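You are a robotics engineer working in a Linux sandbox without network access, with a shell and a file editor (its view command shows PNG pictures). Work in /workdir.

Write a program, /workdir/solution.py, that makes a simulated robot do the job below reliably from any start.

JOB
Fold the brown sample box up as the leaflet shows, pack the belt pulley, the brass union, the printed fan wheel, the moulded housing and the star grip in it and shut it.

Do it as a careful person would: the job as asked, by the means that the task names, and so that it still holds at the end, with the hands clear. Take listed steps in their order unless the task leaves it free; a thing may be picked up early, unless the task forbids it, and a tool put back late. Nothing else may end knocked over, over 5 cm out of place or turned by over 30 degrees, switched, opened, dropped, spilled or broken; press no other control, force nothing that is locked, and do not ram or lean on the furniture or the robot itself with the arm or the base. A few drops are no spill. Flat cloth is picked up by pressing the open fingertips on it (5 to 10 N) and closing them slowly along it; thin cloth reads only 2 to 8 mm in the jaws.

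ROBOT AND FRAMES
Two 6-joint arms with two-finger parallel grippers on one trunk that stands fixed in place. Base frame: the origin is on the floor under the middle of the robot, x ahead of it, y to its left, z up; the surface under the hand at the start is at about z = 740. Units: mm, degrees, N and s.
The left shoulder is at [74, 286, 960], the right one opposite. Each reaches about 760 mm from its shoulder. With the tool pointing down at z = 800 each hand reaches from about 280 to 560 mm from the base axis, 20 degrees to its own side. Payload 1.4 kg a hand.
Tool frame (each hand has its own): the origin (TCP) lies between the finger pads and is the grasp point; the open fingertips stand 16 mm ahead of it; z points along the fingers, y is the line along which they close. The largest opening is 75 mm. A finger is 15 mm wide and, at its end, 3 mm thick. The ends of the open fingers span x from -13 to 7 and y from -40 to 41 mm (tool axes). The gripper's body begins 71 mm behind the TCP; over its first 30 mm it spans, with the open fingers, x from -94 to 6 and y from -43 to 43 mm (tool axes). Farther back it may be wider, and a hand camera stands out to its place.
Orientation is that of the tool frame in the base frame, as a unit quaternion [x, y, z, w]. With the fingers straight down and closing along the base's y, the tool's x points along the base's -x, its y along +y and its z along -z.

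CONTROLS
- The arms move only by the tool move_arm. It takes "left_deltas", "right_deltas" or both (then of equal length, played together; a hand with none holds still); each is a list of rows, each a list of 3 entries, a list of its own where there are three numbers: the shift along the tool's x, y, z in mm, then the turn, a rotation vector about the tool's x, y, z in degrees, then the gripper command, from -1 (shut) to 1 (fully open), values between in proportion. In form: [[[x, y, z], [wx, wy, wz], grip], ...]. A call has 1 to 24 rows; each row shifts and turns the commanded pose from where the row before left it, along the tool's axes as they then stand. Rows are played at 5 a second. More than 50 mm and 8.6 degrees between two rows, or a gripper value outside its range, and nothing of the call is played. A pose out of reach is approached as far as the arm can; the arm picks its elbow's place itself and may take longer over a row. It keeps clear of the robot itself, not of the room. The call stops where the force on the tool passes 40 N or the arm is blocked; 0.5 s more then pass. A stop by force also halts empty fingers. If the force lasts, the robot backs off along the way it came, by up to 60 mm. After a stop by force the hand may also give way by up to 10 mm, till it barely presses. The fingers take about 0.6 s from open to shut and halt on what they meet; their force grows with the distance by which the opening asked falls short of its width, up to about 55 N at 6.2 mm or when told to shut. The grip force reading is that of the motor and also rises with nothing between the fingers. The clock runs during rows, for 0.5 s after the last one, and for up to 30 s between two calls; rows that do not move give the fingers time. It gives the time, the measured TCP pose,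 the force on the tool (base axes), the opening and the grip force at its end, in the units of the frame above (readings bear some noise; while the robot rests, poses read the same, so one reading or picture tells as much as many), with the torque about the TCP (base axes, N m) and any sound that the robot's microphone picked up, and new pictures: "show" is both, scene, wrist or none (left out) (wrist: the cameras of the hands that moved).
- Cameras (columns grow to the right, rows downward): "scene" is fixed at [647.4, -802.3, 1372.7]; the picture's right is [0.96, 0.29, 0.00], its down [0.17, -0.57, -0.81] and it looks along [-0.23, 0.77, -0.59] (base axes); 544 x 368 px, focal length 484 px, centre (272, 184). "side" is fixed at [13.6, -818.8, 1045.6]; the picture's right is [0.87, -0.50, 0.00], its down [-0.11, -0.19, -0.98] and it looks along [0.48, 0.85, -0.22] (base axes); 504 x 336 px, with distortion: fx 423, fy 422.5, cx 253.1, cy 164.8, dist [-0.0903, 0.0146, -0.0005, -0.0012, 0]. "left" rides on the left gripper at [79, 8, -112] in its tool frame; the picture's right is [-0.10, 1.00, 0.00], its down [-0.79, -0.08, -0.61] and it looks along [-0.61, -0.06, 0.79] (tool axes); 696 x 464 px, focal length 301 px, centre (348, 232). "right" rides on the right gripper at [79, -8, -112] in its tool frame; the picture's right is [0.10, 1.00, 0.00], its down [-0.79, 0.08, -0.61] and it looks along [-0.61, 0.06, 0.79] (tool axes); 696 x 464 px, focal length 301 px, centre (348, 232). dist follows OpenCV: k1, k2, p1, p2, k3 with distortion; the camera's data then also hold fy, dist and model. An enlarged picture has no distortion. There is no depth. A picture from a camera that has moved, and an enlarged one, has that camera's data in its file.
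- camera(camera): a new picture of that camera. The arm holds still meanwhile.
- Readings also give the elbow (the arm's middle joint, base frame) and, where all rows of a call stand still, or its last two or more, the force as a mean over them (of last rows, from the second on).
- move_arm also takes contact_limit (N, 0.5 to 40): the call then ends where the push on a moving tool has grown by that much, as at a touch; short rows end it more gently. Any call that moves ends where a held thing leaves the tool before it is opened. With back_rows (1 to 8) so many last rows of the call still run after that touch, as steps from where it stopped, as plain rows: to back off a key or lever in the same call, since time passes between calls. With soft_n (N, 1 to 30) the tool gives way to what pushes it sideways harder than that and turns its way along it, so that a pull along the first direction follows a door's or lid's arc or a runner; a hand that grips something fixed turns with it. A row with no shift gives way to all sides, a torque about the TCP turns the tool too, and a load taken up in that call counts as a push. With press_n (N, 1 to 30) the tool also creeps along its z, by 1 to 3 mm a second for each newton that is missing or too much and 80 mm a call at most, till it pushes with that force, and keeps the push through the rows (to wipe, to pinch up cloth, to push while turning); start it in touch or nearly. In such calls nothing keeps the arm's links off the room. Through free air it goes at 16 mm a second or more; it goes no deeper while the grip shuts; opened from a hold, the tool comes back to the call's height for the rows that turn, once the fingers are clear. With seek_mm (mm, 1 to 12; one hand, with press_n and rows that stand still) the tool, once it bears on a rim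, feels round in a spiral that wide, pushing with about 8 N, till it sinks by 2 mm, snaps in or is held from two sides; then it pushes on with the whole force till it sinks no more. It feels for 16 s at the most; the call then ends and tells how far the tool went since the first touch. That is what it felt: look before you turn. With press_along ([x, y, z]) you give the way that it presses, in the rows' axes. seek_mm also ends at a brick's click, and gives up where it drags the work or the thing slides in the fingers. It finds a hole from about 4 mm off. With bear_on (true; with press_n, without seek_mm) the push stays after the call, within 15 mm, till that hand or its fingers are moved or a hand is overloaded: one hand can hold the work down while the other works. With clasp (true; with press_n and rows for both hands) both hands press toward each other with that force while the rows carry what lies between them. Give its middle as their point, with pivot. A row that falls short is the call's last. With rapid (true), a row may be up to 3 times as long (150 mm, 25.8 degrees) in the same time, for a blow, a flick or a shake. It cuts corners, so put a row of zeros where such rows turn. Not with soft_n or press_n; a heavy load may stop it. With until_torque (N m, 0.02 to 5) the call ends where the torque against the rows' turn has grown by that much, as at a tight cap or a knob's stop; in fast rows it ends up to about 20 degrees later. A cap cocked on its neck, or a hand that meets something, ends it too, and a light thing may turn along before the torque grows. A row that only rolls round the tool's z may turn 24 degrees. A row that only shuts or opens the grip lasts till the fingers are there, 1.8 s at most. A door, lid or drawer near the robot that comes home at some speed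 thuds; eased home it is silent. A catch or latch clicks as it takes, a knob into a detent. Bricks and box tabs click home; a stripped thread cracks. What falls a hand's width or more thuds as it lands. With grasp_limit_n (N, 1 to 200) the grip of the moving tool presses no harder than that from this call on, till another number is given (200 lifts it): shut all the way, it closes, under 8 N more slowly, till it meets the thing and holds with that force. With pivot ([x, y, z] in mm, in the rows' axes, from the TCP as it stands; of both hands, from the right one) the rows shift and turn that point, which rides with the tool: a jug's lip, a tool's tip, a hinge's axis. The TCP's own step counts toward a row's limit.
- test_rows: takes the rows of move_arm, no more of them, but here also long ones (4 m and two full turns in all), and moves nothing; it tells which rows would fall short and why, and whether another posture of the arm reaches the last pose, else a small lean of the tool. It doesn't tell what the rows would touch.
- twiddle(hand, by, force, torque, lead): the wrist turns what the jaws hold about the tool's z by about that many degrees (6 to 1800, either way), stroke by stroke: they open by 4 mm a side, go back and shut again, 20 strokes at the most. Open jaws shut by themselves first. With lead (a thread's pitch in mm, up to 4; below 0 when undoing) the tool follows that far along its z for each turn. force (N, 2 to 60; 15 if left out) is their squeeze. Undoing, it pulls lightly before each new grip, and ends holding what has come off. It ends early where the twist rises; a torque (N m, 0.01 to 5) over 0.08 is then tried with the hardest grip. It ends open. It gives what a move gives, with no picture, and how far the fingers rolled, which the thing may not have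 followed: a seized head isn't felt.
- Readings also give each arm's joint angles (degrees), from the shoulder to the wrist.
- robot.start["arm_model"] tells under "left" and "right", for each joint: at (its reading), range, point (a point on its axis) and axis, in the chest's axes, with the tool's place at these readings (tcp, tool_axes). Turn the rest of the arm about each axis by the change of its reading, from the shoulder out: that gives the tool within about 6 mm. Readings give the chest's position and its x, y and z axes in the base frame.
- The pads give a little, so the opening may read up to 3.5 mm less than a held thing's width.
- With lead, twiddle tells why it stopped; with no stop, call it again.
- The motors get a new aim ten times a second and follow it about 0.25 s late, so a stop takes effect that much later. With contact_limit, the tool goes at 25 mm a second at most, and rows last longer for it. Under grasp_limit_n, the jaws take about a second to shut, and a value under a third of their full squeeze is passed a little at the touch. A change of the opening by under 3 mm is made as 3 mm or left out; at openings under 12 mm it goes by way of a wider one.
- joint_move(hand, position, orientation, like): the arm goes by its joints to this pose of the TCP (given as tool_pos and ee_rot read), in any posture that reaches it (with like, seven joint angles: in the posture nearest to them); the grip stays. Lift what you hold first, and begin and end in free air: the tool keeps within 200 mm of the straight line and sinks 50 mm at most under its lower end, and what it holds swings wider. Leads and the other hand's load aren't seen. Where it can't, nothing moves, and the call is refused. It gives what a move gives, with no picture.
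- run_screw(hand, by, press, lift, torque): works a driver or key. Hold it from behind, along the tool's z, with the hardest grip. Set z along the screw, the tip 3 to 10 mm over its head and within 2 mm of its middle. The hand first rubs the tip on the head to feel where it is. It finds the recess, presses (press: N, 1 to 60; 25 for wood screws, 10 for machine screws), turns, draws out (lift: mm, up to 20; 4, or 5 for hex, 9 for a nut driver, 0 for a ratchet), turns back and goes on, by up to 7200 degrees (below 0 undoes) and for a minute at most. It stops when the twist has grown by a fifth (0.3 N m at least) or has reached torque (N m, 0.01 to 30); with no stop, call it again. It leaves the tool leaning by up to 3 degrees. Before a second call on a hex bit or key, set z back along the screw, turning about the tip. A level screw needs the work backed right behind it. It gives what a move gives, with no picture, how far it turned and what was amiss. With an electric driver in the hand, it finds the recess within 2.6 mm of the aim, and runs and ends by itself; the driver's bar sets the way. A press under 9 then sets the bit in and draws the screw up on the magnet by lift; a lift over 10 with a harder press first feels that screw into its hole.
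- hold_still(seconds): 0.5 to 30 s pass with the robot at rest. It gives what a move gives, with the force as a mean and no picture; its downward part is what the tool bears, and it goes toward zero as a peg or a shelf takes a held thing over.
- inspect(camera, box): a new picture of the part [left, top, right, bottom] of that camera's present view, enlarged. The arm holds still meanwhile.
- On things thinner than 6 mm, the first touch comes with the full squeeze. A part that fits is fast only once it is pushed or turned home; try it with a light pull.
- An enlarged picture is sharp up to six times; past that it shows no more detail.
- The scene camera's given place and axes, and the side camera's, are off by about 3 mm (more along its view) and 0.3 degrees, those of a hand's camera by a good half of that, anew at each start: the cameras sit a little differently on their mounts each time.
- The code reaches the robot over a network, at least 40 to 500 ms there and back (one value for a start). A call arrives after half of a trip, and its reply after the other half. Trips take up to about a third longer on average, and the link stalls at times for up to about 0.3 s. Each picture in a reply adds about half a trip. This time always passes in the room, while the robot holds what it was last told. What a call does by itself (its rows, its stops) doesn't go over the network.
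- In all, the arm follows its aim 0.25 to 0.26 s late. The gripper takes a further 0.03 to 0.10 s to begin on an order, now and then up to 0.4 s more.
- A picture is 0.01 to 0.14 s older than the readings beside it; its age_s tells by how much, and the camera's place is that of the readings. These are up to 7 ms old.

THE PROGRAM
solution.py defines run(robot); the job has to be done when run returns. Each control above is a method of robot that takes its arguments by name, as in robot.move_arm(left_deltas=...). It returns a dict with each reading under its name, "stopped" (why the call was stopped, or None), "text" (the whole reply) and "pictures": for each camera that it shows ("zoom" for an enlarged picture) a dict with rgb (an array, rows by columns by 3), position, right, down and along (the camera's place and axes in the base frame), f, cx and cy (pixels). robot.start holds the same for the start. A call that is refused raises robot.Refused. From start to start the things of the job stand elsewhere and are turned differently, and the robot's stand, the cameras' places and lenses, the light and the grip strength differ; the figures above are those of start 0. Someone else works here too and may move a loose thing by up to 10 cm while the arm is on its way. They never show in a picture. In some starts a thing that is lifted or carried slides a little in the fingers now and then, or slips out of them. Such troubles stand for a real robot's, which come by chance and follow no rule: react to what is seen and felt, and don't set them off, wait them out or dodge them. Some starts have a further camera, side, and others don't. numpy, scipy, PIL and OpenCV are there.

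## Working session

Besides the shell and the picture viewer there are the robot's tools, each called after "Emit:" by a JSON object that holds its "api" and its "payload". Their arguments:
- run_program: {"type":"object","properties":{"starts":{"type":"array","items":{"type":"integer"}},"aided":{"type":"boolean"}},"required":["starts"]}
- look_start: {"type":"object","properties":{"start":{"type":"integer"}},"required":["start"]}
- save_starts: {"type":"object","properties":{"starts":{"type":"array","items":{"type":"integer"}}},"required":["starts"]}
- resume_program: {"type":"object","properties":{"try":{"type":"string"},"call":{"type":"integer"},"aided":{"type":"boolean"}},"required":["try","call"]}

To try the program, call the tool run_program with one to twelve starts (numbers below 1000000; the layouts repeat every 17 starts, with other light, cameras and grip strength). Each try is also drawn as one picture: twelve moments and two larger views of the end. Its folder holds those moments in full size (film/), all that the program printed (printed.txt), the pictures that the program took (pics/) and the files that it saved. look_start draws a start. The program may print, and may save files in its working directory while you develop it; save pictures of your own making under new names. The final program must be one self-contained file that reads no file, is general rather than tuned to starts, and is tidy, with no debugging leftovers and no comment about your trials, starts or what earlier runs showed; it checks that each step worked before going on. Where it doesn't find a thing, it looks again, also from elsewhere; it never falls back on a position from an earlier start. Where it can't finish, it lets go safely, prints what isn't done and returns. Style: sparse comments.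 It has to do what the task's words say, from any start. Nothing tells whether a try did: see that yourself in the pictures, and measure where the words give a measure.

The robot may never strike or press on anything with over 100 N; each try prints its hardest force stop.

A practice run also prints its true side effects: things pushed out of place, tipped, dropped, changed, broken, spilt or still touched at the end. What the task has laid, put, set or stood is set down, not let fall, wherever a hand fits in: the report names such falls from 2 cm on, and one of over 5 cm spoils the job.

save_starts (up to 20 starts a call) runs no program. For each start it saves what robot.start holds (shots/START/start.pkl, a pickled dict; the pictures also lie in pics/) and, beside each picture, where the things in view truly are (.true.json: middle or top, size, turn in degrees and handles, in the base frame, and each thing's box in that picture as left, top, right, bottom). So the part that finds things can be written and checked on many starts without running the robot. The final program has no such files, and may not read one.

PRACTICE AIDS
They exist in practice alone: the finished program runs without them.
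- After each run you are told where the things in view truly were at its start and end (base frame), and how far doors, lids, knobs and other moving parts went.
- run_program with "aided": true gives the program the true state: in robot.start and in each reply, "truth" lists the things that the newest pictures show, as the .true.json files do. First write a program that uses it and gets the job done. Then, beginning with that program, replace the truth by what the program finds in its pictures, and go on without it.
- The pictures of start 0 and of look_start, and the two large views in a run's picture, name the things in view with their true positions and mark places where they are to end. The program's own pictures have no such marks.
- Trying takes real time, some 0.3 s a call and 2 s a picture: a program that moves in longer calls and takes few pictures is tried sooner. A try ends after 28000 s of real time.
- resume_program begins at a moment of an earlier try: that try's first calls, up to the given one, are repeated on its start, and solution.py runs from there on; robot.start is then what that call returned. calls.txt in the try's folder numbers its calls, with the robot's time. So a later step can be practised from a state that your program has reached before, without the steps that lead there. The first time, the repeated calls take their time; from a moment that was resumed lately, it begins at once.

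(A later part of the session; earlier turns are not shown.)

```bash
cd /workdir && cat src/a_geom.py src/b_model.py src/d_move.py
```

```text
"""Folds the mailer box, packs the five parts and shuts the lid."""
import cv2
import numpy as np
from scipy.spatial.distance import cdist
from scipy.spatial.transform import Rotation

A = np.array
SIGN = {'left': 1, 'right': -1}
OTHER = {'left': 'right', 'right': 'left'}
X, Y, Z = np.eye(3)


class Failed(Exception):
    pass


def pose(R=None, p=(0, 0, 0)):
    M = np.eye(4)
    if R is not None:
        M[:3, :3] = R
    M[:3, 3] = p
    return M


def unit(v):
    return A(v, float) / np.linalg.norm(v)


def rot(axis, deg):
    x, y, z = unit(axis)
    K = A([[0, -z, y], [z, 0, -x], [-y, x, 0]])
    return np.eye(3) + sin(deg) * K + (1 - cos(deg)) * K @ K


def sin(deg):
    return np.sin(np.radians(deg))


def cos(deg):
    return np.cos(np.radians(deg))


def inv(M):
    return pose(M[:3, :3].T, -M[:3, :3].T @ M[:3, 3])


def at(M, P):
    return A(P, float) @ M[:3, :3].T + M[:3, 3]


def turn_of(M):
    return Rotation.from_matrix(M[:3, :3]).as_rotvec(degrees=True)


def twist(d):
    return pose(Rotation.from_rotvec(d[3:6], degrees=True).as_matrix(), d[:3])


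def about(axis, deg, p):
    R = rot(axis, deg)
    return pose(R, p - R @ A(p, float))


def blend(M0, M1, t, pt):
    R = M0[:3, :3] @ Rotation.from_rotvec(turn_of(inv(M0) @ M1) * t, degrees=True).as_matrix()
    return pose(R, at(M0, pt) * (1 - t) + at(M1, pt) * t - R @ pt)


def lean(azimuth, dip):
    return A([cos(azimuth) * cos(dip), sin(azimuth) * cos(dip), -sin(dip)])


TIP = A([0, 0, 16.])


def hand(p, z, x, pt=TIP):
    """Tool pose with its point pt at p, the fingers along z and the camera toward x."""
    z = unit(z)
    x = unit(x - z * np.dot(x, z))
    R = np.stack([x, np.cross(z, x), z], 1)
    return pose(R, p - R @ A(pt, float))


def finger_points(width=0):
    """Points on the long edges of both fingers."""
    z = np.arange(16, -56, -1.)
    back, thick = (np.interp(-z, [-16, -13, 12, 32, 52], v) for v in ([-4, -9, -33, -52, -98], [2, 2.5, 6, 14, 22]))
    front = np.interp(-z, [-16, -13], [3, 5])
    return np.vstack([np.c_[x, s * (width / 2 + y), z] for x in (back, front) for y in (0 * z, thick) for s in (1, -1)])


HULL = A([(x, y, z) for x in np.linspace(-94, 6, 8) for y in np.linspace(-43, 43, 7) for z in (-68, -86)]
         + [(30 * cos(a) - 44, 30 * sin(a), z) for a in range(0, 360, 30) for z in range(-100, -200, -15)]
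         + [(x, y, z) for x in (70, 96) for y in (-18, 0, 18) for z in (-135, -109)]
         + [(x, 0, -122) for x in range(-10, 80, 15)]
         + [(x, y, z) for x, z in ((-52, -32), (-75, -42), (-98, -52), (5, -40)) for y in (-16, 16)])


# ---------------------------------------------------------------- arm

STIFF = np.radians([80, 80, 80, 10, 10, 10])
FRICTION = A([.1, .35, .22, .22, .26, .2])
FLEX = A([0, .034, .067, .45, .7, 0])
MASSES = [(0, [0, 0, 0]), (1.4, [0, 0, 132]), (1, [-50, 0, 125]), (.45, [0, 0, 50]), (.4, [0, 0, 20]), (.75, [3, 0, 70])]


def chain(k, q):
    s = SIGN[k]
    axes = [-s * Z, Y, Y, Y, -s * X, -s * Z]
    steps = [(60, 300 * s, 960), (20, 0, 0), (0, 0, 264), (-60, 0, 245), (0, 0, 74), (0, 0, 0)]
    M, joints = np.eye(4), []
    for axis, step, a in zip(axes, steps, q - A([0, 0, 0, 0, 90, 0])):
        M = M @ pose(rot(axis, a), step)
        joints.append((M[:3, :3] @ axis, M))
    return joints, M @ pose(None, (44, 0, 166.3))


def fk(k, q):
    return chain(k, q)[1]


def ik(k, M):
    """Joint angles and the reach to spare."""
    s = SIGN[k]
    z, x = M[:3, 2], M[:3, 0]
    W = at(M, [-44, 0, -166.3]) - [60, 300 * s, 960]
    az = np.arctan2(W[1], W[0])
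    r = A([np.cos(az), np.sin(az), 0])
    pitch = np.arctan2(z @ r, z[2]) % (2 * np.pi)
    side = np.arcsin(np.clip(z @ np.cross(Z, r), -1, 1))
    a, b = np.hypot(W[0], W[1]) - 20 - 74 * np.sin(pitch), W[2] - 74 * np.cos(pitch)
    d = np.hypot(a, b)
    e = np.arccos(np.clip((d * d - 264 ** 2 - 252.2 ** 2) / (2 * 264 * 252.2), -1, 1))
    q2 = np.arctan2(a, b) - np.arctan2(252.2 * np.sin(e), 264 + 252.2 * np.cos(e))
    x0 = r * np.cos(pitch) - Z * np.sin(pitch)
    roll = np.arctan2(np.cross(x0, x) @ z, x0 @ x)
    q = np.degrees([-s * az, q2, e, pitch - q2 - e, s * side, -s * roll])
    return q + [0, 0, 13.76, -13.76, 90, 0], 516.2 - d


def room(k, M):
    """How far a pose lies inside the arm's limits, roughly in degrees."""
    q, spare = ik(k, M)
    return min(spare / 2, 88 - abs(q[3]), q[4] - 2, 178 - q[4], 118 - abs(q[5]))


def gap(left, right):
    """The distance between the two grippers and wrists."""
    points = []
    for k, M in zip(SIGN, (left, right)):
        wrist = chain(k, ik(k, M)[0])[0][3][1]
        points.append(np.vstack([at(M, HULL), at(wrist, [[-65, 0, 75], [-5, 0, 30], [0, 0, -3]])]))
    radius = np.r_[np.full(len(HULL), 4), 38, 48, 52]
    return (cdist(*points) - radius - radius[:, None]).min()


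def sag(k, q):
    joints = chain(k, q)[0]
    loads = [(m, at(M, c)) for (m, c), (_, M) in zip(MASSES, joints)]
    torque = [sum(m * (p - M[:3, 3]) for m, p in loads[i:]) @ np.cross(axis, Z) * .00981
              for i, (axis, M) in enumerate(joints)]
    return FLEX * torque


# ---------------------------------------------------------------- box
# Box frame: x from the front wall to the lid, y to the left, origin under the middle of the floor.

def mirrored(half):
    return half + [(u, -v) for u, v in half[::-1]]


def panels():
    """name: (parent, outline when flat); the outline's closing edge is the crease."""
    P = {'floor': (None, mirrored([(-69, 91.3), (69, 91.3)])),
         'front': ('floor', mirrored([(-69, 92.7), (-114.5, 92.7)])),
         'top': ('front', mirrored([(-114.5, 88.8), (-121.3, 88.8)])),
         'inner': ('top', mirrored([(-121.3, 89.1), (-163.9, 85.7), (-163.9, 67.5), (-166.9, 65.5),
                                    (-166.9, 34), (-163.9, 32)])),
         'back': ('floor', mirrored([(69, 92.4), (114.5, 92.4)])),
         'lid': ('back', mirrored([(114.5, 87.5), (242, 87.5)])),
         'tuck': ('lid', mirrored([(242, 82.9), (280.4, 71.4)]))}
    half = {'side': ('floor', [(-66.3, 91.3), (-66.3, 136.9), (66.3, 136.9), (66.3, 91.3)]),
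            'front ear': ('side', [(-66.3, 94.4), (-124.3, 94.4), (-124.3, 124.9), (-104, 134.9), (-66.3, 134.9)]),
            'back ear': ('side', [(66.3, 94.4), (119.3, 94.4), (119.3, 124.8), (100, 134.9), (66.3, 134.9)]),
            'wing': ('lid', [(121.3, 86), (123, 94.5), (127.5, 101.5), (135, 108.7), (147, 116.8), (162, 124.4),
                             (223, 124.4), (237.3, 86)])}
    for k, s in SIGN.items():
        for name, (parent, points) in half.items():
            P[f'{k} {name}'] = (f'{k} side' if parent == 'side' else parent, [(u, s * v) for u, v in points])
    return {n: (parent, A([(u, v, HALF_CARD) for u, v in points])) for n, (parent, points) in P.items()}


HALF_CARD = 1.4
PANELS = panels()
FLAPS = list(PANELS)[1:]
CREASES = {}
for _name in FLAPS:
    _rim = PANELS[_name][1]
    _axis = unit(_rim[-1] - _rim[0])
    CREASES[_name] = (_axis * np.sign(np.cross(_axis, _rim.mean(0) - _rim[0])[2]), _rim[0])


def folded(angles):
    """Each panel's move away from its flat place."""
    F = {'floor': np.eye(4)}
    for n in FLAPS:
        F[n] = F[PANELS[n][0]] @ about(CREASES[n][0], angles[n], CREASES[n][1])
    return F


def flap_frame(name, angles):
    """Origin in the middle of the crease, x toward the free edge, z the way it folds."""
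    axis, rim = CREASES[name][0], PANELS[name][1]
    return folded(angles)[name] @ pose(np.stack([np.cross(Z, axis), -axis, Z], 1), (rim[0] + rim[-1]) / 2)


def rim_points():
    rows = []
    for i, name in enumerate(FLAPS):
        rim = PANELS[name][1]
        spin = np.sign(np.cross(rim, np.roll(rim, -1, 0))[:, 2].sum())
        for j, (a, b) in enumerate(zip(rim, np.roll(rim, -1, 0))):
            crease = j == len(rim) - 1
            shared = any(PANELS[c][0] == name and abs(np.cross(CREASES[c][0], [a, b] - CREASES[c][1])).max() < 2
                         for c in FLAPS)
            length = np.linalg.norm(b - a)
            if length > 8 and not shared:
                d = (b - a) / length
                rows += [(a + d * t, d, spin * np.cross(d, Z), i, crease)
                         for t in np.linspace(2.5, length - 2.5, max(2, int(length / 4)))]
    return [A(column) for column in zip(*rows)]


RIM, RIM_ALONG, RIM_OUT, RIM_FLAP, RIM_CREASE = rim_points()


# ---------------------------------------------------------------- moving

class Way:
    """A true tool pose to pass, with the push (at the tool point pt) and the twist to be exerted there."""

    def __init__(self, M, width=None, push=(0, 0, 0), pt=TIP, torque=(0, 0, 0), speed=30, swing=False):
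        self.M, self.width, self.speed, self.swing = M, width, speed, swing
        self.push, self.pt, self.torque = A(push, float), A(pt, float), A(torque, float)

    def but(self, **changes):
        return Way(**{**vars(self), **changes})

    def moved(self, D, **changes):
        return self.but(M=D @ self.M, **changes)

    def shifted(self, d, **changes):
        return self.moved(pose(None, d), **changes)

    def seen_from(self, B):
        return self.moved(B, push=B[:3, :3] @ self.push, torque=B[:3, :3] @ self.torque)

    def load(self, k, q):
        joints, M = chain(k, q)
        p = at(M, self.pt)
        return A([axis @ (np.cross(p - J[:3, 3], self.push) / 1000 + self.torque) for axis, J in joints])


class Hands:
    def __init__(self, robot, world):
        self.robot, self.world, self.reply = robot, world, robot.start
        self.sent = {k: self.reading(k) for k in SIGN}
        self.width = {k: self.reply[k + '_width'] for k in SIGN}
        self.drift = {k: np.zeros(6) for k in SIGN}
        self.aim = {k: ik(k, self.sent[k])[0] for k in SIGN}
        self.load = {k: np.zeros(6) for k in SIGN}

    def reading(self, k):
        return pose(Rotation.from_quat(self.reply[k + '_ee_rot']).as_matrix(), self.reply[k + '_tool_pos'])

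    def joints(self, k):
        q = ik(k, self.reading(k))[0]
        return q + sag(k, q) + .08 * (q - ik(k, self.sent[k])[0]) - [.1 * self.drift[k][0], 0, 0, 0, 0, 0]

    def where(self, k):
        return self.world.tool(k, self.joints(k))

    def bearing(self, k):
        """The force that the hand exerts."""
        return -A(self.reply[k + '_ft_force'])

    def view(self, k):
        pic = self.reply['pictures'].get(k) or self.robot.camera(camera=k)['pictures'][k]
        return View(k, pic, self.reading(k), self.joints(k))

    def leg(self, k, way):
        """The way from the present aim as a function of 0..1, and the rows it needs."""
        q0, q1, load0 = self.aim[k], self.world.joints(k, way.M), self.load[k]
        M0, M1, load1 = fk(k, q0), fk(k, q1), way.load(k, q1)

        def point(t):
            q = q0 + (q1 - q0) * t if way.swing else ik(k, blend(M0, M1, t, way.pt))[0]
            return q, load0 + (load1 - load0) * t
        marks = [fk(k, q + load / STIFF) for q, load in map(point, np.linspace(0, 1, 7))]
        steps = [inv(a) @ b for a, b in zip(marks, marks[1:])]
        need = 6 * max(max(np.linalg.norm(D[:3, 3]) / way.speed,
                           np.linalg.norm(turn_of(D)) / min(7.2, 1.5 + way.speed / 3)) for D in steps)
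        return point, max(1, int(np.ceil(need)))

    def move(self, plan, rest=0, look=False, **options):
        """plan: for each hand a list of ways, played leg by leg together. False if the arm was stopped."""
        plan = {k: ways if isinstance(ways, list) else [ways] for k, ways in plan.items()}
        rows = {k: [] for k in plan}
        for i in range(max(map(len, plan.values()))):
            ways = {k: ways[min(i, len(ways) - 1)] for k, ways in plan.items()}
            legs = {k: self.leg(k, way) for k, way in ways.items()}
            n = max(need for _, need in legs.values())
            for k, way in ways.items():
                self.width[k] = self.width[k] if way.width is None else way.width
                for j in range(n):
                    q, self.load[k] = legs[k][0]((j + 1) / n)
                    self.drift[k] = np.clip(self.drift[k] + (q - self.aim[k]) / .3, -1, 1)
                    self.aim[k] = q
                    rows[k].append((fk(k, q + 1.08 * self.load[k] / STIFF + FRICTION * self.drift[k]), self.width[k]))
        return self.play({k: r + r[-1:] * (3 if look else rest) for k, r in rows.items()}, look, **options)

    def play(self, rows, look, **options):
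        total = max(map(len, rows.values()))
        for i in range(0, total, 24):
            call = dict(options)
            for k in rows:
                call[k + '_deltas'] = []
                for M, width in rows[k][i:i + 24]:
                    D = inv(self.sent[k]) @ M
                    d = np.r_[D[:3, 3], turn_of(D)]
                    d /= max(1, np.linalg.norm(d[:3]) / 49, np.linalg.norm(d[3:]) / 8.5)
                    self.sent[k] = self.sent[k] @ twist(d)
                    call[k + '_deltas'].append([d[:3].tolist(), d[3:].tolist(), float(np.clip(width / 37.5 - 1, -1, 1))])
            if look and i + 24 >= total:
                call['show'] = 'wrist'
            self.reply = self.robot.move_arm(**call)
            if self.reply['stopped']:
                for k in rows:
                    self.sent[k], self.load[k] = self.reading(k), np.zeros(6)
                    self.aim[k] = ik(k, self.sent[k])[0]
                return False
        return True
```

```bash
cd /workdir && cat src/f_job.py
```

```text
# ---------------------------------------------------------------- the job

def touching(R, F, r, s, length, half=200, apart=0, width=0):
    """The pose, and the tool point, at which the fingers touch the outside of the flap F with their tip at (r, s)."""
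    points = finger_points(width)
    M = pose(R, at(F, [r, s, 0]) - R @ TIP)
    P = at(inv(F) @ M, points)
    i = np.argmax(np.where((P[:, 0] < length) & (abs(P[:, 1]) < half), P[:, 2], -np.inf))
    return pose(None, -F[:3, 2] * (P[i, 2] + HALF_CARD + apart)) @ M, points[i]


def facing(z, x):
    return hand((0, 0, 0), z, x)[:3, :3]


def inward(k, dip):
    """Fingers pointing from that hand's side toward the middle, the camera toward the robot."""
    return facing(lean(-90 * SIGN[k], dip), -X)


def tip_at(R, p, width=0, push=(0, 0, 0), pt=TIP, **more):
    return Way(pose(R, p - R @ pt), width, push, pt, **more)


class Job:
    def __init__(self, robot):
        self.robot = robot
        self.world = World(740)
        self.world.place(robot.B)  #D
        self.hands = Hands(robot, self.world)
        self.parts = {n: A(t['centre'], float) for n, t in robot.things.items() if 'box' not in n and 'centre' in t}  #D

    def go(self, plan, frame=None, **options):
        B = self.world.box() if frame is None else frame
        plan = {k: [w.seen_from(B) for w in (ways if isinstance(ways, list) else [ways])] for k, ways in plan.items()}
        audit(self, plan)  #D
        if not self.hands.move(plan, **options):
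            raise Failed('the arm was stopped')
        if options.get('look'):
            for k in plan:
                self.look(k)

    def travel(self, plan, ceiling=75, frame=None, **options):
        """Takes the hands over the box, and round each other, to these ways."""
        B = self.world.box() if frame is None else frame
        starts = {k: self.hands.where(k) for k in SIGN}
        ends = {k: plan[k].seen_from(B) if k in plan else Way(starts[k]) for k in SIGN}

        def between(k, t, out):
            q = ik(k, starts[k])[0] * (1 - t) + ik(k, ends[k].M)[0] * t
            p = at(starts[k], TIP) * (1 - t) + at(ends[k].M, TIP) * t
            if k in plan:
                p = A([p[0], p[1] + SIGN[k] * out * sin(180 * t), max(p[2], B[2, 3] + ceiling)])
            return tip_at(fk(k, q)[:3, :3], p, ends[k].width if t else None, speed=40)
        for out in range(0, 151, 30):
            gaps = [gap(*(between(k, t, out).M for k in SIGN)) for t in np.linspace(0, 1, 13)]
            if min(gaps[1:-1]) > min(35, gaps[0], gaps[-1]) - 1:
                break
        self.go({k: [between(k, t, out) for t in (0, .25, .5, .75, 1)] + [ends[k]] for k in plan}, np.eye(4), **options)

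    def look(self, k):
        view = self.hands.view(k)
        before = spy_look(self, view)  #D
        if self.hands.reply[k + '_width'] > 74:
            self.world.fit_mount(view)
        good = self.world.update(view)
        spy_looked(self, view, before, good)  #D
        return good

    def here(self, k):
        return Way(inv(self.world.box()) @ self.hands.where(k))

    def flap(self, name, angle):
        return flap_frame(name, {**self.world.angles(), name: angle})

    def survey(self, stations):
        frame = pose(None, self.world.box()[:3, 3])
        for p, z, x in stations:
            self.go({k: Way(hand(A(p) * [1, s, 1], z * [1, s, 1], A(x) * [1, s, 1]), 75, swing=True, speed=40)
                     for k, s in SIGN.items()}, frame, look=True)

    def calibrate(self):
        self.survey([([-60, 150, 170], lean(-20, 85), [-1, .3, 0]), ([-20, 150, 110], lean(-80, 60), [0, 1, 0]),
                     ([-30, 130, 130], lean(0, 70), [0, 1, 0]), ([0, 110, 90], lean(-60, 70), [0, -1, 0])])

    def straighten(self):
        B = self.world.box()
        ys = A([p[1] for p in self.parts.values()])
        left, right = ys[ys > B[1, 3]].min(), ys[ys < B[1, 3]].max()
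        middle = (left + right) / 2
        goal = pose(None, (380, np.clip(0, min(right + 210, middle), max(left - 210, middle)), B[2, 3]))
        u = np.clip(370 - B[0, 3], -50, 50)
        spots = {k: A([u, 110 * s, 2.8]) for k, s in SIGN.items()}

        def ways(frame, up=0, press=0, drag=0, **more):
            slide = {k: unit(at(goal, p) - at(B, p) + 1e-6) for k, p in spots.items()}
            return {k: tip_at(inward(k, 65), at(frame, p) + Z * up, 0, slide[k] * drag - Z * press, **more) for k, p in spots.items()}

        def legs(*steps):
            return {k: [step[k] for step in steps] for k in SIGN}
        self.go(legs(ways(B, 35, swing=True), ways(B, speed=10), ways(B, 0, 6, speed=10)), np.eye(4))
        self.go(legs(*[ways(blend(B, goal, t, np.zeros(3)), 0, 6, 1.8, speed=10) for t in (.02, .25, .5, .75, 1)],
                     ways(goal, 0, 6), ways(goal, speed=10), ways(goal, 40)), np.eye(4))
        self.world.place(goal)
        self.world.loosen(15, 5)
        self.survey([([0, 130, 110], lean(-75, 70), [-1, 0, 0]), ([-30, 150, 90], lean(-60, 80), [-.3, 1, 0])])
        rep(self, 'straight')  #D

    def hold(self, k, u, v, push=(0, 0, -15), dip=52, R=None):
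        """Ways that put a fingertip on flat card and press it to the table."""
        R, p = inward(k, dip) if R is None else R, A([u, v, 4.4])
        return [tip_at(R, p + Z * 55), tip_at(R, p, speed=10), tip_at(R, p, push=push, speed=10)]

    def let_up(self, k, rise=45):
        way = self.here(k)
        return [way.but(speed=8), way.shifted(Z * 12, speed=5), way.shifted(Z * rise)]

    def tip_by_edge(self, k):
        """Lifts the blank by the friction of one pad on its edge, till the far side wall keeps a bend."""
        o, s = OTHER[k], SIGN[k]
        R = inward(k, 83)
        pad = A([0, 35 * np.sign(R[1, 1] * s), 16])
        crease = A([30, -s * 91.3, HALF_CARD])

        def edge(angle, out=0, up=0, press=0, down=0, **more):
            T = rot(X, s * angle)
            lift = (.2 + 1.3 * min(angle / 12, 1)) * (press > 0) - down
            return tip_at(R, crease + T @ [0, s * (228.2 + out), up - HALF_CARD], 70, T @ [0, -s * press, lift], pad, **more)
        hold = self.hold(o, 30, -s * 116, (0, 2 * s, -15))
        self.travel({o: hold[0], k: edge(0, 8, 30)}, look=True)
        self.go({o: hold[1:], k: [edge(0, 5, 6, speed=10), edge(0, 5, down=2, speed=5)]})
        self.go({k: edge(0, press=5.5, down=2, speed=6)}, rest=1)
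        rep(self, 'in', k, pad)  #D
        self.go({k: [edge(0, press=5.5, speed=4), edge(3, press=5.5, speed=4), edge(12, press=5.5, speed=8), edge(22, press=5.5, speed=8), edge(32, press=5.5, speed=8)]})
        rep(self, 'top', k, pad, [f'{o} side', f'{o} wing'], zoom=([0, 0, 50], 330))  #D
        self.go({k: [edge(22, press=4, speed=10), edge(13, press=4, down=1.3, speed=10), edge(12, speed=8), edge(12, 12, speed=8)]})
        self.go({o: self.let_up(o), k: edge(12, 20, 20)})
        self.world.loosen(4, 2)
        self.world.expect(f'{o} side', 12, 5)
        self.world.expect(f'{o} wing', 8, 5)
        rep(self, 'set', names=[f'{o} side', f'{o} wing'])  #D

    def sweep_side(self, k, top=150):
        o, s, name = OTHER[k], SIGN[k], f'{k} side'

        def under(angle, gap=0, force=4, **more):
            dip = np.interp(angle, [15, 90, 150], [55, 78, 88])
            F = self.flap(name, angle)
            M, pt = touching(inward(k, dip), F, np.interp(angle, [15, 60], [41, 36]), 0, 45.6, apart=gap)
            slant = max(0, dip - 4 - angle)
            push = rot(X, s * slant) @ F[:3, 2] * force / cos(slant)
            return Way(pose(None, Z * max(0, 2 - at(M, TIP)[2])) @ M, 0, push, pt, **more)
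        hold = self.hold(o, 0, -s * 15, (0, s * 1.5, -16))
        self.travel({o: hold[0], k: tip_at(inward(k, 55), [0, s * 150, 40])}, look=True)
        start = self.world.angle(name)
        self.go({o: hold[1:], k: [tip_at(inward(k, 55), [0, s * 144, 10], speed=10), tip_at(inward(k, 55), [0, s * 144, 2], push=-Z, speed=6)]})
        self.go({k: under(start, force=0, speed=5).but(push=-Z)}, rest=1)
        rep(self, 'under', k, names=[name], zoom=([0, s * 130, 10], 90))  #D
        self.go({k: [under(a, speed=6) for a in np.linspace(start + 4, 60, 5)]})
        rep(self, 'a60', k, names=[name])  #D
        self.go({k: [under(a, force=3.5, speed=8) for a in np.linspace(75, top, 7)]}, rest=2)
        rep(self, f'a{top}', k, names=[name], zoom=([0, s * 70, 10], 150))  #D
        self.go({k: [under(a, force=0, speed=15) for a in (130, 110, 90, 70)] + [under(70, 5, 0).shifted(Z * 50)]})
        self.go({o: self.let_up(o)})
        self.world.loosen(3, 2)
        self.world.expect(name, 75, 4)
        rep(self, 'rest', names=[name])  #D

    def tip_by_wall(self, k, name, hold, top=34, u=20, rake=15):
        """Lifts the box by a side wall till the flap that the other hand holds down keeps a bend."""
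        o, wall = OTHER[k], f'{k} side'
        axis, point = CREASES[name]

        def grip(angle=0, width=0, out=0, force=0, **more):
            F = self.flap(wall, self.world.angle(wall))
            M = hand(at(F, [22 + out, 0, 0]) + X * u, X * sin(rake) - F[:3, 0] * cos(rake), -X)
            D = about(axis, -angle, point)
            lever = at(D @ M, TIP) - point
            lift = np.cross(lever, axis)
            return Way(D @ M, width, lift * force * 260 / (lift @ lift), **more)
        self.travel({o: hold[0], k: grip(0, 40, 50)}, look=True)
        self.go({o: hold[1:], k: [grip(0, 40, speed=12), grip(0, 40)]})
        self.go({k: grip()}, rest=2)
        self.go({k: [grip(a * top, force=1, speed=8) for a in (.35, .7, 1)]})
        rep(self, 'top', k, names=[name, wall], zoom=([0, 0, 50], 330))  #D
        self.go({k: grip(.55 * top, speed=8)})
        self.go({o: self.let_up(o)})
        self.go({k: [grip(0, speed=8), grip(0), grip(0, 40), grip(0, 40), grip(0, 40, 55)]})
        self.world.loosen(4, 2)
        self.world.expect(name, .55 * (top - 12), 4)
        rep(self, 'set', names=[name, wall])  #D

    def turn_ear(self, k, end, top=146):
        name, first = f'{k} {end} ear', 30 if end == 'front' else 0

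        def grip(angle, width=0, out=0, **more):
            F = self.flap(name, angle)
            up = F[:3, 1] * np.sign(F[2, 1])
            return Way(hand(at(F, [42, 0, 0]) + up * (out - 4), -up, -F[:3, 0]), width, **more)
        self.travel({k: grip(first, 60, 50)})
        self.go({k: [grip(first, 60, speed=12), grip(first)]}, rest=1)
        rep(self, f'{end} ear', k, names=[name, f'{k} side'])  #D
        self.go({k: [grip(a, speed=14) for a in np.linspace(first, top, 6)[1:]]}, rest=1)
        rep(self, 'top', k, names=[name, f'{k} side'], zoom=([0, SIGN[k] * 70, 20], 200))  #D
        self.go({k: [grip(a, speed=15) for a in (115, 95, 78)] + [grip(78, 24), grip(78, 24), grip(78, 24, 50)]})
        self.world.expect(name, 75, 5)
        rep(self, 'rest', names=[name, f'{k} side'])  #D

    def fold_ears(self, k):
        o, s = OTHER[k], SIGN[k]
        hold = self.hold(o, 0, -s * 25, (0, 0, -10), 60)
        self.travel({o: hold[0], k: tip_at(inward(k, 75), [-10, s * 120, 90], 75)}, look=True)
        self.go({o: hold[1:]})
        for end in ('front', 'back'):
            self.turn_ear(k, end)
        self.go({o: self.let_up(o, 70)})

    def tip_front(self):
        self.tip_by_wall('left', 'front', self.hold('right', -106, -22, (1, 0, -15), R=facing(lean(50, 68), -Y)), 55, 5, -10)

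    def roll_front(self):
        k, o = 'left', 'right'
        R = facing(lean(-90, 81), Y)

        def rear(u, z, push=(0, 0), width=0, **more):
            """The finger on the box's side, with its tip at u, z."""
            return tip_at(R, A([u, 50, z]), width, [push[0], 0, push[1]], A([0, width / 2 * np.sign(R[0, 1]), 16]), **more)

        def edge(a, force=1.8, gap=0, **more):
            push = A([cos(8), sin(8)]) * force / sin(a + 8)
            return rear(-73.5 - gap - 98 * cos(a), 98 * sin(a) - np.interp(a, [40, 90], [12, 22]), push, **more)

        def over(b):
            n = A([cos(b), -sin(b)])
            u, z = A([-69, 46.9]) + 32 * A([sin(b), cos(b)]) - 3 * n
            return rear(u, z, 5 * n + [.5, 0], max(0, min(u + 84, b)), speed=6)

        def down(c):
            n = A([-sin(c), -cos(c)])
            u, z = A([-62.2, 46.9]) + (25 + c / 9) * A([cos(c), -sin(c)]) - 1.4 * n
            return rear(u, z, [n[0] * 2, n[1] * 6.5 - 1], u + np.interp(c, [0, 45], [84, 72]), speed=4)

        def hook(a, force=0, clear=0, **more):
            width = np.interp(a, [40, 70], [75, 30])
            return tip_at(R, A([-69.5 - clear - 95 * cos(a), np.interp(a, [30, 70], [20, 45]), 95 * sin(a) - 9]), width, A([cos(15), 0, sin(15)]) * force / sin(a + 15),
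                          A([0, -width / 2 * np.sign(R[0, 1]), 16]), **more)

        def side(angle, width=0, out=0, push=(0, 0, 0), **more):
            F = self.flap('right side', angle)
            return Way(hand(at(F, [14 + out, 0, 0]) + X * 18, -F[:3, 0], -X), width, push, **more)
        lean_out = self.world.angle('right side')
        hold = [side(lean_out, 30, 60), side(lean_out, 30, speed=12), side(lean_out), side(lean_out), side(lean_out, push=[-1, 0, -12])]
        self.travel({o: hold[0], k: rear(-85, 110, width=75)}, look=True)
        start = self.world.angle('front')
        self.go({o: hold[1:], k: [hook(start, 0, 7).shifted(Z * 30)]})
        rep(self, 'held', o, names=['front', 'right side', 'right front ear'])  #D
        self.go({k: hook(start, 0, 7, speed=12)})
        self.go({k: [hook(start, 1.5, speed=5)] + [hook(a, 1.9, speed=8) for a in np.linspace(start + 8, 82, 6)]})
        rep(self, 'hooked', k, names=['front', 'top'])  #D
        self.go({k: [hook(60, speed=15), hook(40, speed=15), hook(40, 0, 5).shifted(Z * 25), edge(40, 0, 8).shifted(Z * 25)]}, rest=1)
        rep(self, 'let go', k, names=['front', 'top'])  #D
        self.go({k: [edge(40, 0, 8, speed=12), edge(40, 1, speed=5)] + [edge(a, speed=8) for a in np.linspace(50, 90, 5)]})
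        self.go({o: side(90, push=[-1, 0, -12], speed=8)})
        names = ['front', 'top', 'inner', 'left front ear', 'left side', 'right front ear', 'right side']  #D
        rep(self, 'up', k, names=names)  #D
        for b in (30, 60, 90):
            self.go({k: [over(b - 15), over(b)]})
            rep(self, f'b{b}', k, names=names, zoom=([-60, 0, 40], 220))  #D
        self.go({k: [down(c) for c in (15, 30, 45)]})
        rep(self, 'c45', k, names=names, zoom=([-60, 0, 40], 220))  #D
        self.go({k: [down(c) for c in (60, 75, 90)]})
        rep(self, 'c90', k, names=names, zoom=([-60, 0, 40], 220))  #D
        self.go({k: tip_at(R, A([-65.6, 50, 12]))}, rest=2)
        rep(self, 'shut', k, names=names)  #D
        self.go({k: [tip_at(R, A([-65.6, 50, z]), 40) for z in (12, 12, 12, 70)]})
        self.go({o: [side(90), side(90, 30), side(90, 30), side(90, 30, 60)]})
        rep(self, 'free', k, names=names, zoom=([-60, 0, 40], 220))  #D

    def steps(self):
        return [('calibrate', self.calibrate), ('straighten', self.straighten),
                ('tip left', lambda: self.tip_by_edge('right')), ('left side', lambda: self.sweep_side('left')),
                ('tip right', lambda: self.tip_by_wall('left', 'right side', self.hold('right', 20, -116))),
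                ('right side', lambda: self.sweep_side('right')),
                ('left ears', lambda: self.fold_ears('left')), ('right ears', lambda: self.fold_ears('right')),
                ('tip front', self.tip_front), ('front', self.roll_front)]
```

```bash
cd /workdir && cat src/c_see.py dev/y.py dev/b dev/fake.py dev/lg dev/sheet.py; cat tmp/lib.py
```

```text
# ---------------------------------------------------------------- seeing

def project(pic, P):
    return P[..., :2] / np.maximum(P[..., 2:], 5) * pic['f'] + [pic['cx'] - .5, pic['cy'] - .5]


def sample(image, m):
    m = m.astype(np.float32)
    return cv2.remap(image, m[..., 0], m[..., 1], cv2.INTER_LINEAR, borderValue=np.nan)


def fingertip(pic, guess):
    """The pixel where a finger's outline has narrowed to 8 px."""
    u, v = np.round(guess).astype(int)
    patch = pic['rgb'][v - 16:v + 16, u - 20:u + 21].mean(2)
    lo, hi = np.percentile(patch, [4, 70])
    dark = cv2.resize(patch, None, fx=4, fy=4) < (lo + hi) / 2
    width = dark.sum(1) / 4
    i = np.argmax(width >= 8)
    if hi < 2 * lo + 20 or width[:8].any() or not 0 < i < 110:
        return None
    rows = np.arange(i - 4, i + 5)
    column = np.nonzero(dark[rows])[1].mean()
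    row = np.polyval(np.polyfit(width[rows], rows, 1), 8)
    return A([u - 20, v - 16]) + (A([column, row]) - 1.5) / 4


class View:
    """One hand camera picture with the joint angles at which it was taken."""

    def __init__(self, k, pic, tool, q):
        self.k, self.pic, self.q = k, pic, q
        self.mount = inv(tool) @ hand(pic['position'], pic['along'], pic['right'], (0, 0, 0))
        self.rgb = cv2.GaussianBlur(pic['rgb'].astype(np.float32), (0, 0), .6)
        self.light = self.rgb.mean(2)
        self.red = self.rgb[..., 0] - self.rgb[..., 1]
        self.tint = self.red / (self.light + 10)

    def silhouette(self, C, F, scale=1):
        h, w = self.light.shape
        mask = np.zeros((h // scale, w // scale), np.uint8)
        for name, (_, rim) in PANELS.items():
            P = at(C @ F[name], rim)
            if P[:, 2].max() > 20:
                m = (project(self.pic, P) + .5) / scale - .5
                cv2.fillPoly(mask, [np.round(np.clip(m, -2e4, 2e4) * 8).astype(np.int32)], 1, shift=3)
        return mask


class World:
    """Kalman filter over both arms' errors (base, joints, camera mount), the box's pose and its creases."""
    ARM = {'left': 0, 'right': 18}
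    BOX = 36
    FLAP = {name: 42 + i for i, name in enumerate(FLAPS)}

    def __init__(self, table):
        arm = [8, 5, 1.5, .2, .4, .01, .8, .5, .6, 2.5, 2.5, 2.5, 1.2, 1.2, 3, .15, .15, .15]
        self.x = np.zeros(42 + len(FLAPS))
        for k, i in self.ARM.items():
            self.x[i:i + 9] = [-2, 0, -.4, .17 * SIGN[k], -.95, 0, 0, .5, -.25]
        self.x[self.BOX + 2] = table
        self.P = np.diag(A(arm * 2 + [30, 30, .3, .01, .01, 10] + [.05] * len(FLAPS)) ** 2)
        self.last = {}

    def base(self, k, x):
        origin = pose(None, (60, 300 * SIGN[k], 960))
        return origin @ twist(x[self.ARM[k]:]) @ inv(origin)

    def tool(self, k, q, x=None):
        x = self.x if x is None else x
        i = self.ARM[k]
        return self.base(k, x) @ fk(k, q + x[i + 6:i + 12])

    def joints(self, k, M):
        i = self.ARM[k]
        q = ik(k, inv(self.base(k, self.x)) @ M)[0] - self.x[i + 6:i + 12]
        return q - sag(k, q)

    def camera(self, view, x=None):
        x = self.x if x is None else x
        return self.tool(view.k, view.q, x) @ view.mount @ twist(x[self.ARM[view.k] + 12:])

    def box(self, x=None):
        b = (self.x if x is None else x)[self.BOX:]
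        return pose(rot(Z, b[5]) @ rot(Y, b[4]) @ rot(X, b[3]), b[:3])

    def angles(self, x=None):
        return dict(zip(FLAPS, (self.x if x is None else x)[42:]))

    def angle(self, name):
        return self.x[self.FLAP[name]]

    def reset(self, i, value, spread):
        self.x[i] = value
        self.P[i], self.P[:, i] = 0, 0
        self.P[i, i] = spread ** 2

    def expect(self, name, value, spread):
        self.reset(self.FLAP[name], value, spread)

    def place(self, B):
        self.x[self.BOX:self.BOX + 2] = B[:2, 3]
        self.x[self.BOX + 5] = np.degrees(np.arctan2(B[1, 0], B[0, 0]))

    def loosen(self, mm, deg):
        for j, spread in ((0, mm), (1, mm), (5, deg)):
            self.P[self.BOX + j, self.BOX + j] += spread ** 2

    def fit_mount(self, view):
        s, i = SIGN[view.k], self.ARM[view.k] + 12
        for mark in ([5, -38.9 * s, 14], [5.05, 39.4 * s, 14]):
            def pixel(d):
                return project(view.pic, at(inv(view.mount @ twist(d)), mark))
            d = self.x[i:i + 6]
            seen = fingertip(view.pic, pixel(d))
            if seen is not None:
                H = np.zeros((2, len(self.x)))
                H[:, i:i + 6] = A([pixel(d + e * .01) - pixel(d) for e in np.eye(6)]).T / .01
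                S, miss = H @ self.P @ H.T + np.eye(2) * .3, seen - pixel(d)
                if miss @ np.linalg.solve(S, miss) < 14:
                    K = self.P @ H.T @ np.linalg.inv(S)
                    self.x, self.P = self.x + K @ miss, self.P - K @ H @ self.P

    def outline(self, view, x):
        """Points on the box's outline: pixels, outward normals, and how they move with x and with camera play."""
        def seen_from(y):
            return inv(self.camera(view, y)) @ self.box(y)
        C, F = seen_from(x), folded(self.angles(x))
        M = A([C @ F[n] for n in FLAPS])[RIM_FLAP]
        R = M[:, :3, :3]
        P, along, out = (np.einsum('nij,nj->ni', R, v) for v in (RIM, RIM_ALONG, RIM_OUT))
        P += M[:, :3, 3]
        across = np.cross(P, along)
        across /= np.linalg.norm(across, axis=1)[:, None]
        across *= np.sign((across * out).sum(1))[:, None]
        rise = abs((across * R[:, :, 2]).sum(1))
        P += across * (HALF_CARD * np.where(RIM_CREASE, 1, rise * np.where((P * out).sum(1) < 0, .2, 1)))[:, None]
        m = project(view.pic, P)
        normal = across[:, :2] / np.linalg.norm(across[:, :2], axis=1)[:, None]
        mask = view.silhouette(C, F).astype(np.float32)
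        px = view.pic['f'] / np.maximum(P[:, 2], 5)
        beyond = sample(mask, m[:, None] + normal[:, None] * (A([2, 4])[None] + .6 * px[:, None])[..., None])
        keep = (P[:, 2] > 25) & (beyond.sum(1) == 0)
        P, m, normal, px, flap = P[keep], m[keep], normal[keep], px[keep], RIM_FLAP[keep]
        grad = np.c_[normal, -(normal * P[:, :2]).sum(1) / P[:, 2]] * px[:, None]
        play = np.c_[grad, np.radians(np.cross(P, grad))]
        J = np.zeros((len(P), len(x)))
        for j in [*range(self.ARM[view.k], self.ARM[view.k] + 18), *range(self.BOX, self.BOX + 6)]:
            D = seen_from(x + np.eye(len(x))[j] * .01) @ inv(C)
            J[:, j] = play @ np.r_[D[:3, 3], turn_of(D)] / .01
        for i, name in enumerate(FLAPS):
            rows = flap == i
            while name != 'floor':
                axis, point = (C @ F[name])[:3, :3] @ CREASES[name][0], at(C @ F[name], CREASES[name][1])
                J[rows, self.FLAP[name]] = play[rows] @ np.r_[np.radians(np.cross(point, axis)), axis]
                name = PANELS[name][0]
        return m, normal, px, np.c_[J, play], flap

    @staticmethod
    def edges(view, m, normal, reach):
        """How far along each normal the picture turns from card to table."""
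        ts = np.arange(-reach.max() - 3, reach.max() + 3.1, .5)
        S = m[:, None] + normal[:, None] * ts[None, :, None]
        tint, red = sample(view.tint, S), sample(view.red, S)
        fall = np.nan_to_num(red[:, 4:-8] - red[:, 8:-4])
        far = abs(ts[6:-6]) / reach[:, None]
        score = np.where((tint[:, :-12] > .05) & (tint[:, 12:] < -.1) & (far <= 1), fall * (1 - .3 * far), 0)
        k = score.argmax(1)
        window = red[np.arange(len(k))[:, None], k[:, None] + np.arange(13)]
        share = np.clip((window - window[:, -1:]) / (window[:, :1] - window[:, -1:] + 1e-6), 0, 1)
        return np.nan_to_num(ts[k] + .5 * (share.sum(1) - .5)), score.max(1) > 4

    def update(self, view):
        """Fits the outline; returns how many points agree on each flap."""
        i, n = self.ARM[view.k] + 6, len(self.x)
        moved = np.minimum(abs(view.q - self.last.get(view.k, view.q)), 60)
        self.P[range(i, i + 6), range(i, i + 6)] += A([.03, .03, .03, .08, .08, .08]) ** 2 * moved / 30
        self.last[view.k] = view.q
        prior = np.zeros((n + 6, n + 6))
        prior[:n, :n], prior[n:, n:] = self.P, np.diag(A([.3, .3, .3, .05, .05, .05]) ** 2)
        know, d, P, good = np.linalg.inv(prior), np.zeros(n + 6), prior, A([], int)
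        for shrink in (1, .6, .35, .2, .1, .05, 0, 0):
            m, normal, px, J, flap = self.outline(view, self.x + d[:n])
            if len(m) < 10:
                break
            shift = J[:, n:] @ d[n:]
            reach = np.clip(3 * np.sqrt((J @ (shrink ** 2 * prior + (shrink < 1) * P) * J).sum(1)), 3, 45)
            off, found = self.edges(view, m + normal * shift[:, None], normal, reach)
            noise, step = .4 + (.45 * px) ** 2, np.zeros(n + 6)
            for soft in (reach / 2, reach / 4, reach / 6):
                miss = off - J @ step
                w = found / noise / (1 + (miss / np.maximum(soft, .5 + .15 * px)) ** 2) ** 2
                P = np.linalg.inv(know + J.T @ (J * w[:, None]))
                step = P @ (J.T @ (w * off) - know @ d)
            d += step
            good = flap[found & (abs(off - J @ step) < .8 + .4 * px)]
        if len(good) >= 12:
            self.x, self.P = self.x + d[:n], (P + P.T)[:n, :n] / 2
        return dict(zip(FLAPS, np.bincount(good, minlength=len(FLAPS))))


import pickle,builtins,base64,zlib,traceback
np.set_printoptions(precision=1,suppress=True,linewidth=220)
_log=None;VIEWS=[];I=lambda v:' '.join(f'{x:.0f}' for x in v);DRY=False;FEED=True;ZOOM=True
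def print(*a):
    global _log
    if _log is None: _log=open('log.txt','w')
    builtins.print(*a,file=_log,flush=True)
class Spy:
    def __init__(s,robot,n=0): s.r=robot;s.start=robot.start;s.Refused=robot.Refused;s.n=n;s.ang={};s.B=None;s.tilt=(0,0);s.things={};s.take(robot.start)
    def take(s,r):
        s.t=r.get('clock',0)
        for t in r.get('truth') or []:
            if 'now' in t: s.ang[t['name'][17:].replace('lid wing','wing').replace('wall top','top').replace(' wall','').replace('lid flap','tuck')]=(t['now'],s.n)
            elif t['name']=='brown sample box': s.B=pose(rot(Z,t['yaw']+90),[*t['centre'][:2],740]);s.tilt=(t['tilt'],t['centre'][2])
            s.things[t['name']]=t
        if 'would meet' in r.get('text','') and not r.get('stopped'): r['stopped']='short'+r['text'].split('would meet')[1][:60]
        if r.get('stopped'): print('STOP',s.n,r['stopped'][:150])
        for l in r.get('text','').split('\n'):
            if 'truth' in l[:8]: continue
            if ('short' in l or 'clear of' in l) and not r.get('stopped'): print('SHORT',s.n,l[:200])
            if 'sound' in l or 'click' in l: print('SOUND',s.n,l[:120])
    def __getattr__(s,name):
        def f(**k):
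            r=getattr(s.r,name)(**k);s.n+=1;s.take(r);return r
        return f
    def a(s,*names): return [(s.ang[n][0] if s.ang[n][1]==s.n else f'({s.ang[n][0]})') if n in s.ang else '?' for n in names]
def audit(j,plan):
    for k,v in plan.items():
        w=min(v,key=lambda w:room(k,w.M))
        if room(k,w.M)<1: print('LIMIT',j.robot.n,k,I(ik(k,w.M)[0]),round(ik(k,w.M)[1]))
    n=max(map(len,plan.values()));worst={}
    F=folded(j.world.angles());B=j.world.box();rim=at(B,np.einsum('nij,nj->ni',A([F[f] for f in FLAPS])[RIM_FLAP],np.c_[RIM,np.ones(len(RIM))])[:,:3])
    def low(k,v): worst[k]=min(worst.get(k,99),v)
    for i in range(n):
        M={k:plan[k][min(i,len(plan[k])-1)].M if k in plan else LAST.get(k,j.hands.where(k)) for k in SIGN}
        low('hands',gap(M['left'],M['right']))
        for k in plan:
            P=at(M[k],HULL);ax=at(M[k],[[-44,0,z] for z in range(-115,-240,-15)])
            low('beam '+k,np.hypot(np.maximum(P[:,0]-140,0),np.maximum(abs(P[:,2]-868)-22,0)).min()-28)
            low('table '+k,P[:,2].min()-745);low('box '+k,cdist(P[:-8],rim).min())
    LAST.update({k:v[-1].M for k,v in plan.items()})
    for k,v in worst.items():
        if v<(15 if k=='hands' else 8) and not(DRY and 'table' in k): print('CLASH',j.robot.n,k,round(v))
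LAST={}
def spy_look(j,v):
    s=j.robot;w=j.world
    VIEWS.append(dict(n=s.n,k=v.k,pic=v.pic,tool=j.hands.reading(v.k),q=v.q,x=w.x.copy(),P=w.P.copy(),ang=dict(s.ang),B=s.B,tilt=s.tilt,width=j.hands.reply[v.k+'_width']))
    if FEED:
        for n,(a,i) in s.ang.items():
            if i>=s.n-1 and abs(a-w.angle(n))>1.5: w.expect(n,a,2)
    return at(inv(w.box())@j.hands.where(v.k),TIP)
def spy_looked(j,v,b,g):
    d=at(inv(j.world.box())@j.hands.where(v.k),TIP)-b
    if j.robot.n>6 and (abs(d).max()>6 or sum(g.values())<30): print('  look',j.robot.n,v.k,sum(g.values()),d)
def zoom(j,P,size,cam='side'):
    pics=j.pics;cam=cam if cam in pics else 'scene';c=pics[cam];C=hand(c['position'],c['along'],c['right'],(0,0,0));Pc=at(inv(C)@j.world.box(),P);m=project(c,Pc);h=size/2*c['f']/Pc[2];H,W=c['size']
    j.robot.inspect(camera=cam,box=[int(x) for x in (max(0,m[0]-h*W/H),max(0,m[1]-h),min(W,m[0]+h*W/H),min(H,m[1]+h))])
def rep(j,tag,k=None,pt=TIP,names=(),**kw):
    s=j.robot;B=j.world.box();D=inv(B)@s.B if s.B is not None else np.eye(4)
    print(s.n,tag,*(['|',I(at(inv(B)@j.hands.where(k),pt)),'| F',I(B[:3,:3].T@j.hands.bearing(k)),'w',round(j.hands.reply[k+'_width'])] if k else []),'| dB',I([*D[:2,3],turn_of(D)[2],s.tilt[0]]),'|',*s.a(*names))
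    if 'zoom' in kw and ZOOM: zoom(j,*kw['zoom'])
def snapshot(j):
    return dict(n=j.robot.n,spy={k:getattr(j.robot,k) for k in('ang','B','things')},world=vars(j.world),hands={k:v for k,v in vars(j.hands).items() if k not in('robot','world','reply')},job={k:v for k,v in vars(j).items() if k not in('robot','world','hands')})
RESUME=None;UNTIL=None
def run(robot):
    st=pickle.loads(zlib.decompress(base64.b64decode(RESUME[1]))) if RESUME else None
    spy=Spy(robot,st['n'] if st else 0)
    if st:
        spy.ang={**st['spy']['ang'],**spy.ang};spy.things={**st['spy']['things'],**spy.things};spy.B=st['spy']['B'] if spy.B is None else spy.B
    j=Job(spy)
    if st: vars(j.world).update(st['world']);vars(j.hands).update(st['hands']);vars(j).update(st['job'])
    else: j.pics={n:{**{k:v for k,v in c.items() if k!='rgb'},'size':c['rgb'].shape[:2]} for n,c in robot.start['pictures'].items()}
    steps=j.steps();names=[n for n,_ in steps];marks={}
    try:
        for i,(n,f) in enumerate(steps):
            if st and i<names.index(RESUME[0]): continue
            marks[n]=pickle.dumps(snapshot(j));print('#',n,spy.n,round(spy.t));f()
            if n==UNTIL: break
    except Exception: print(traceback.format_exc()[-700:])
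    marks['end']=pickle.dumps(snapshot(j));pickle.dump(marks,open('marks.pkl','wb'));pickle.dump(VIEWS,open('views.pkl','wb'))
#!/usr/bin/env python3
"""dev/b [until=STEP] [from=RUN:MARK[:STEP]] [NAME=value ...]  builds a dev solution.py"""
import sys,glob,pickle,zlib,base64,ast
s=''.join(open(f).read() for f in sorted(glob.glob('/workdir/src/[a-y]*.py')))+open('/workdir/dev/y.py').read()
for a in sys.argv[1:]:
    k,v=a.split('=',1)
    if k=='until': s+=f'UNTIL={v!r}\n'
    elif k=='from':
        r,m,*st=v.split(':');d=sorted(glob.glob(f'/workdir/runs/{r}*'))[-1];b=pickle.load(open(d+'/marks.pkl','rb'))[m]
        s+=f'RESUME=({(st or [m])[0]!r},{base64.b64encode(zlib.compress(b)).decode()!r})\n';print('resume',d.split('/')[-1],'call',pickle.loads(b)['n'])
    elif k=='add': s+=open(v).read()
    else: s+=f'{k}={v}\n'
ast.parse(s);open('/workdir/solution.py','w').write(s)
"""dry run of solution.py against a trivial robot: catches typos and joint limits. args: layouts"""
import sys,pickle,json,glob,numpy as np,os
from scipy.spatial.transform import Rotation as Ro
os.makedirs('/workdir/tmp/dry',exist_ok=True);src=open('/workdir/solution.py').read();os.chdir('/workdir/tmp/dry')
for n in map(int,sys.argv[1:]):
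    st=pickle.load(open(f'/workdir/shots/{n}/start.pkl','rb'));tr=[t for f in glob.glob(f'/workdir/shots/{n}/pics/*.true.json') for t in json.load(open(f))['things']]
    G={};exec(src,G);G['FEED']=False;G['DRY']=True
    class R:
        Refused=RuntimeError
        def __init__(s): s.start=dict(st,truth=tr);s.r=dict(st);s.t=0
        def move_arm(s,**k):
            r=dict(s.r,stopped=None,text='')
            for h in('left','right'):
                M=G['pose'](Ro.from_quat(r[h+'_ee_rot']).as_matrix(),r[h+'_tool_pos'])
                for d,w,g in k.get(h+'_deltas',[]): M=M@G['twist'](np.r_[d,w]);r[h+'_width']=(g+1)*37.5
                r[h+'_tool_pos']=M[:3,3];r[h+'_ee_rot']=Ro.from_matrix(M[:3,:3]).as_quat()
            s.t+=.7+.2*max(len(k.get(h+'_deltas',[])) for h in('left','right'));r['clock']=s.t;s.r=r;return r
        def __getattr__(s,n): return lambda **k:s.r
    G['World'].update=lambda s,v:{f:50 for f in G['FLAPS']};G['World'].fit_mount=lambda s,v:None
    G['Hands'].joints=lambda s,k:s.aim[k]+G['sag'](k,s.aim[k])
    r=R();G['run'](r);print('layout',n,'sim time',round(r.t));step='';tb=False;seen=set()
    for l in open('log.txt'):
        if l[0]=='#': step=l[2:].rsplit(' ',2)[0]
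        tb=tb or 'Traceback' in l or 'File "' in l
        if tb or (('LIMIT' in l or 'CLASH' in l) and (step,l[:5],l.split()[2]) not in seen): print('  ',step,l.rstrip()[:160]);seen.add((step,l[:5],(l.split()+['']*3)[2]))
#!/bin/bash
cd /workdir; date; d=$(ls -d runs/* | tail -${1:-1}); for x in $d; do echo == $x; cat $x/log.txt $x/printed.txt; done
import sys,glob,cv2,numpy as np,os
run=sorted(glob.glob('/workdir/runs/'+(sys.argv[1] if sys.argv[1]!='.' else '')+'*'))[-1];pat=sys.argv[2];sel=sys.argv[3] if len(sys.argv)>3 else ':';cols=int(sys.argv[4]) if len(sys.argv)>4 else 4
f=sorted(glob.glob(run+'/film/*.png')) if pat=='film' else sorted([x for p in pat.split(',') for x in glob.glob(run+'/pics/*'+p+'*.png')],key=lambda x:int(os.path.basename(x).split('_')[0]))
if sel.startswith('n'): 
    a,b=[int(x) for x in sel[1:].split('-')];f=[x for x in f if a<=int(os.path.basename(x).split('_')[0])<=b]
else: f=eval('f['+sel+']') if ':' in sel else [f[int(i)] for i in sel.split(',')]
w=min(696,1600//cols);h=w*2//3;ims=[]
for x in f:
    im=cv2.resize(cv2.imread(x),(w,h),interpolation=cv2.INTER_AREA);cv2.putText(im,os.path.basename(x)[:-4],(3,15),0,.5,(0,0,255),1);ims.append(im)
while len(ims)%cols: ims.append(ims[0]*0)
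cv2.imwrite('/workdir/tmp/a.png',np.vstack([np.hstack(ims[i:i+cols]) for i in range(0,len(ims),cols)]));print(run,len(f))
import pickle,time,glob,json,sys
exec(''.join(open(f).read() for f in sorted(glob.glob('/workdir/src/[abc]*.py'))))
np.set_printoptions(precision=1,suppress=True,linewidth=200)
def draw(W,v,col=(0,0,255),im=None,sc=1):
    if im is None: im=cv2.resize(v.pic['rgb'][...,::-1],None,fx=sc,fy=sc,interpolation=cv2.INTER_CUBIC)
    m,n,px,J,fl=W.outline(v,W.x)
    for a,b in zip((m+.5)*sc-.5,n): cv2.line(im,tuple(np.round(a).astype(int)),tuple(np.round(a+b*3).astype(int)),col,1)
    return im
def sheet(ims,c):
    while len(ims)%c: ims.append(ims[0]*0)
    cv2.imwrite('/workdir/tmp/a.png',np.vstack([np.hstack(ims[i:i+c]) for i in range(0,len(ims),c)]))
```

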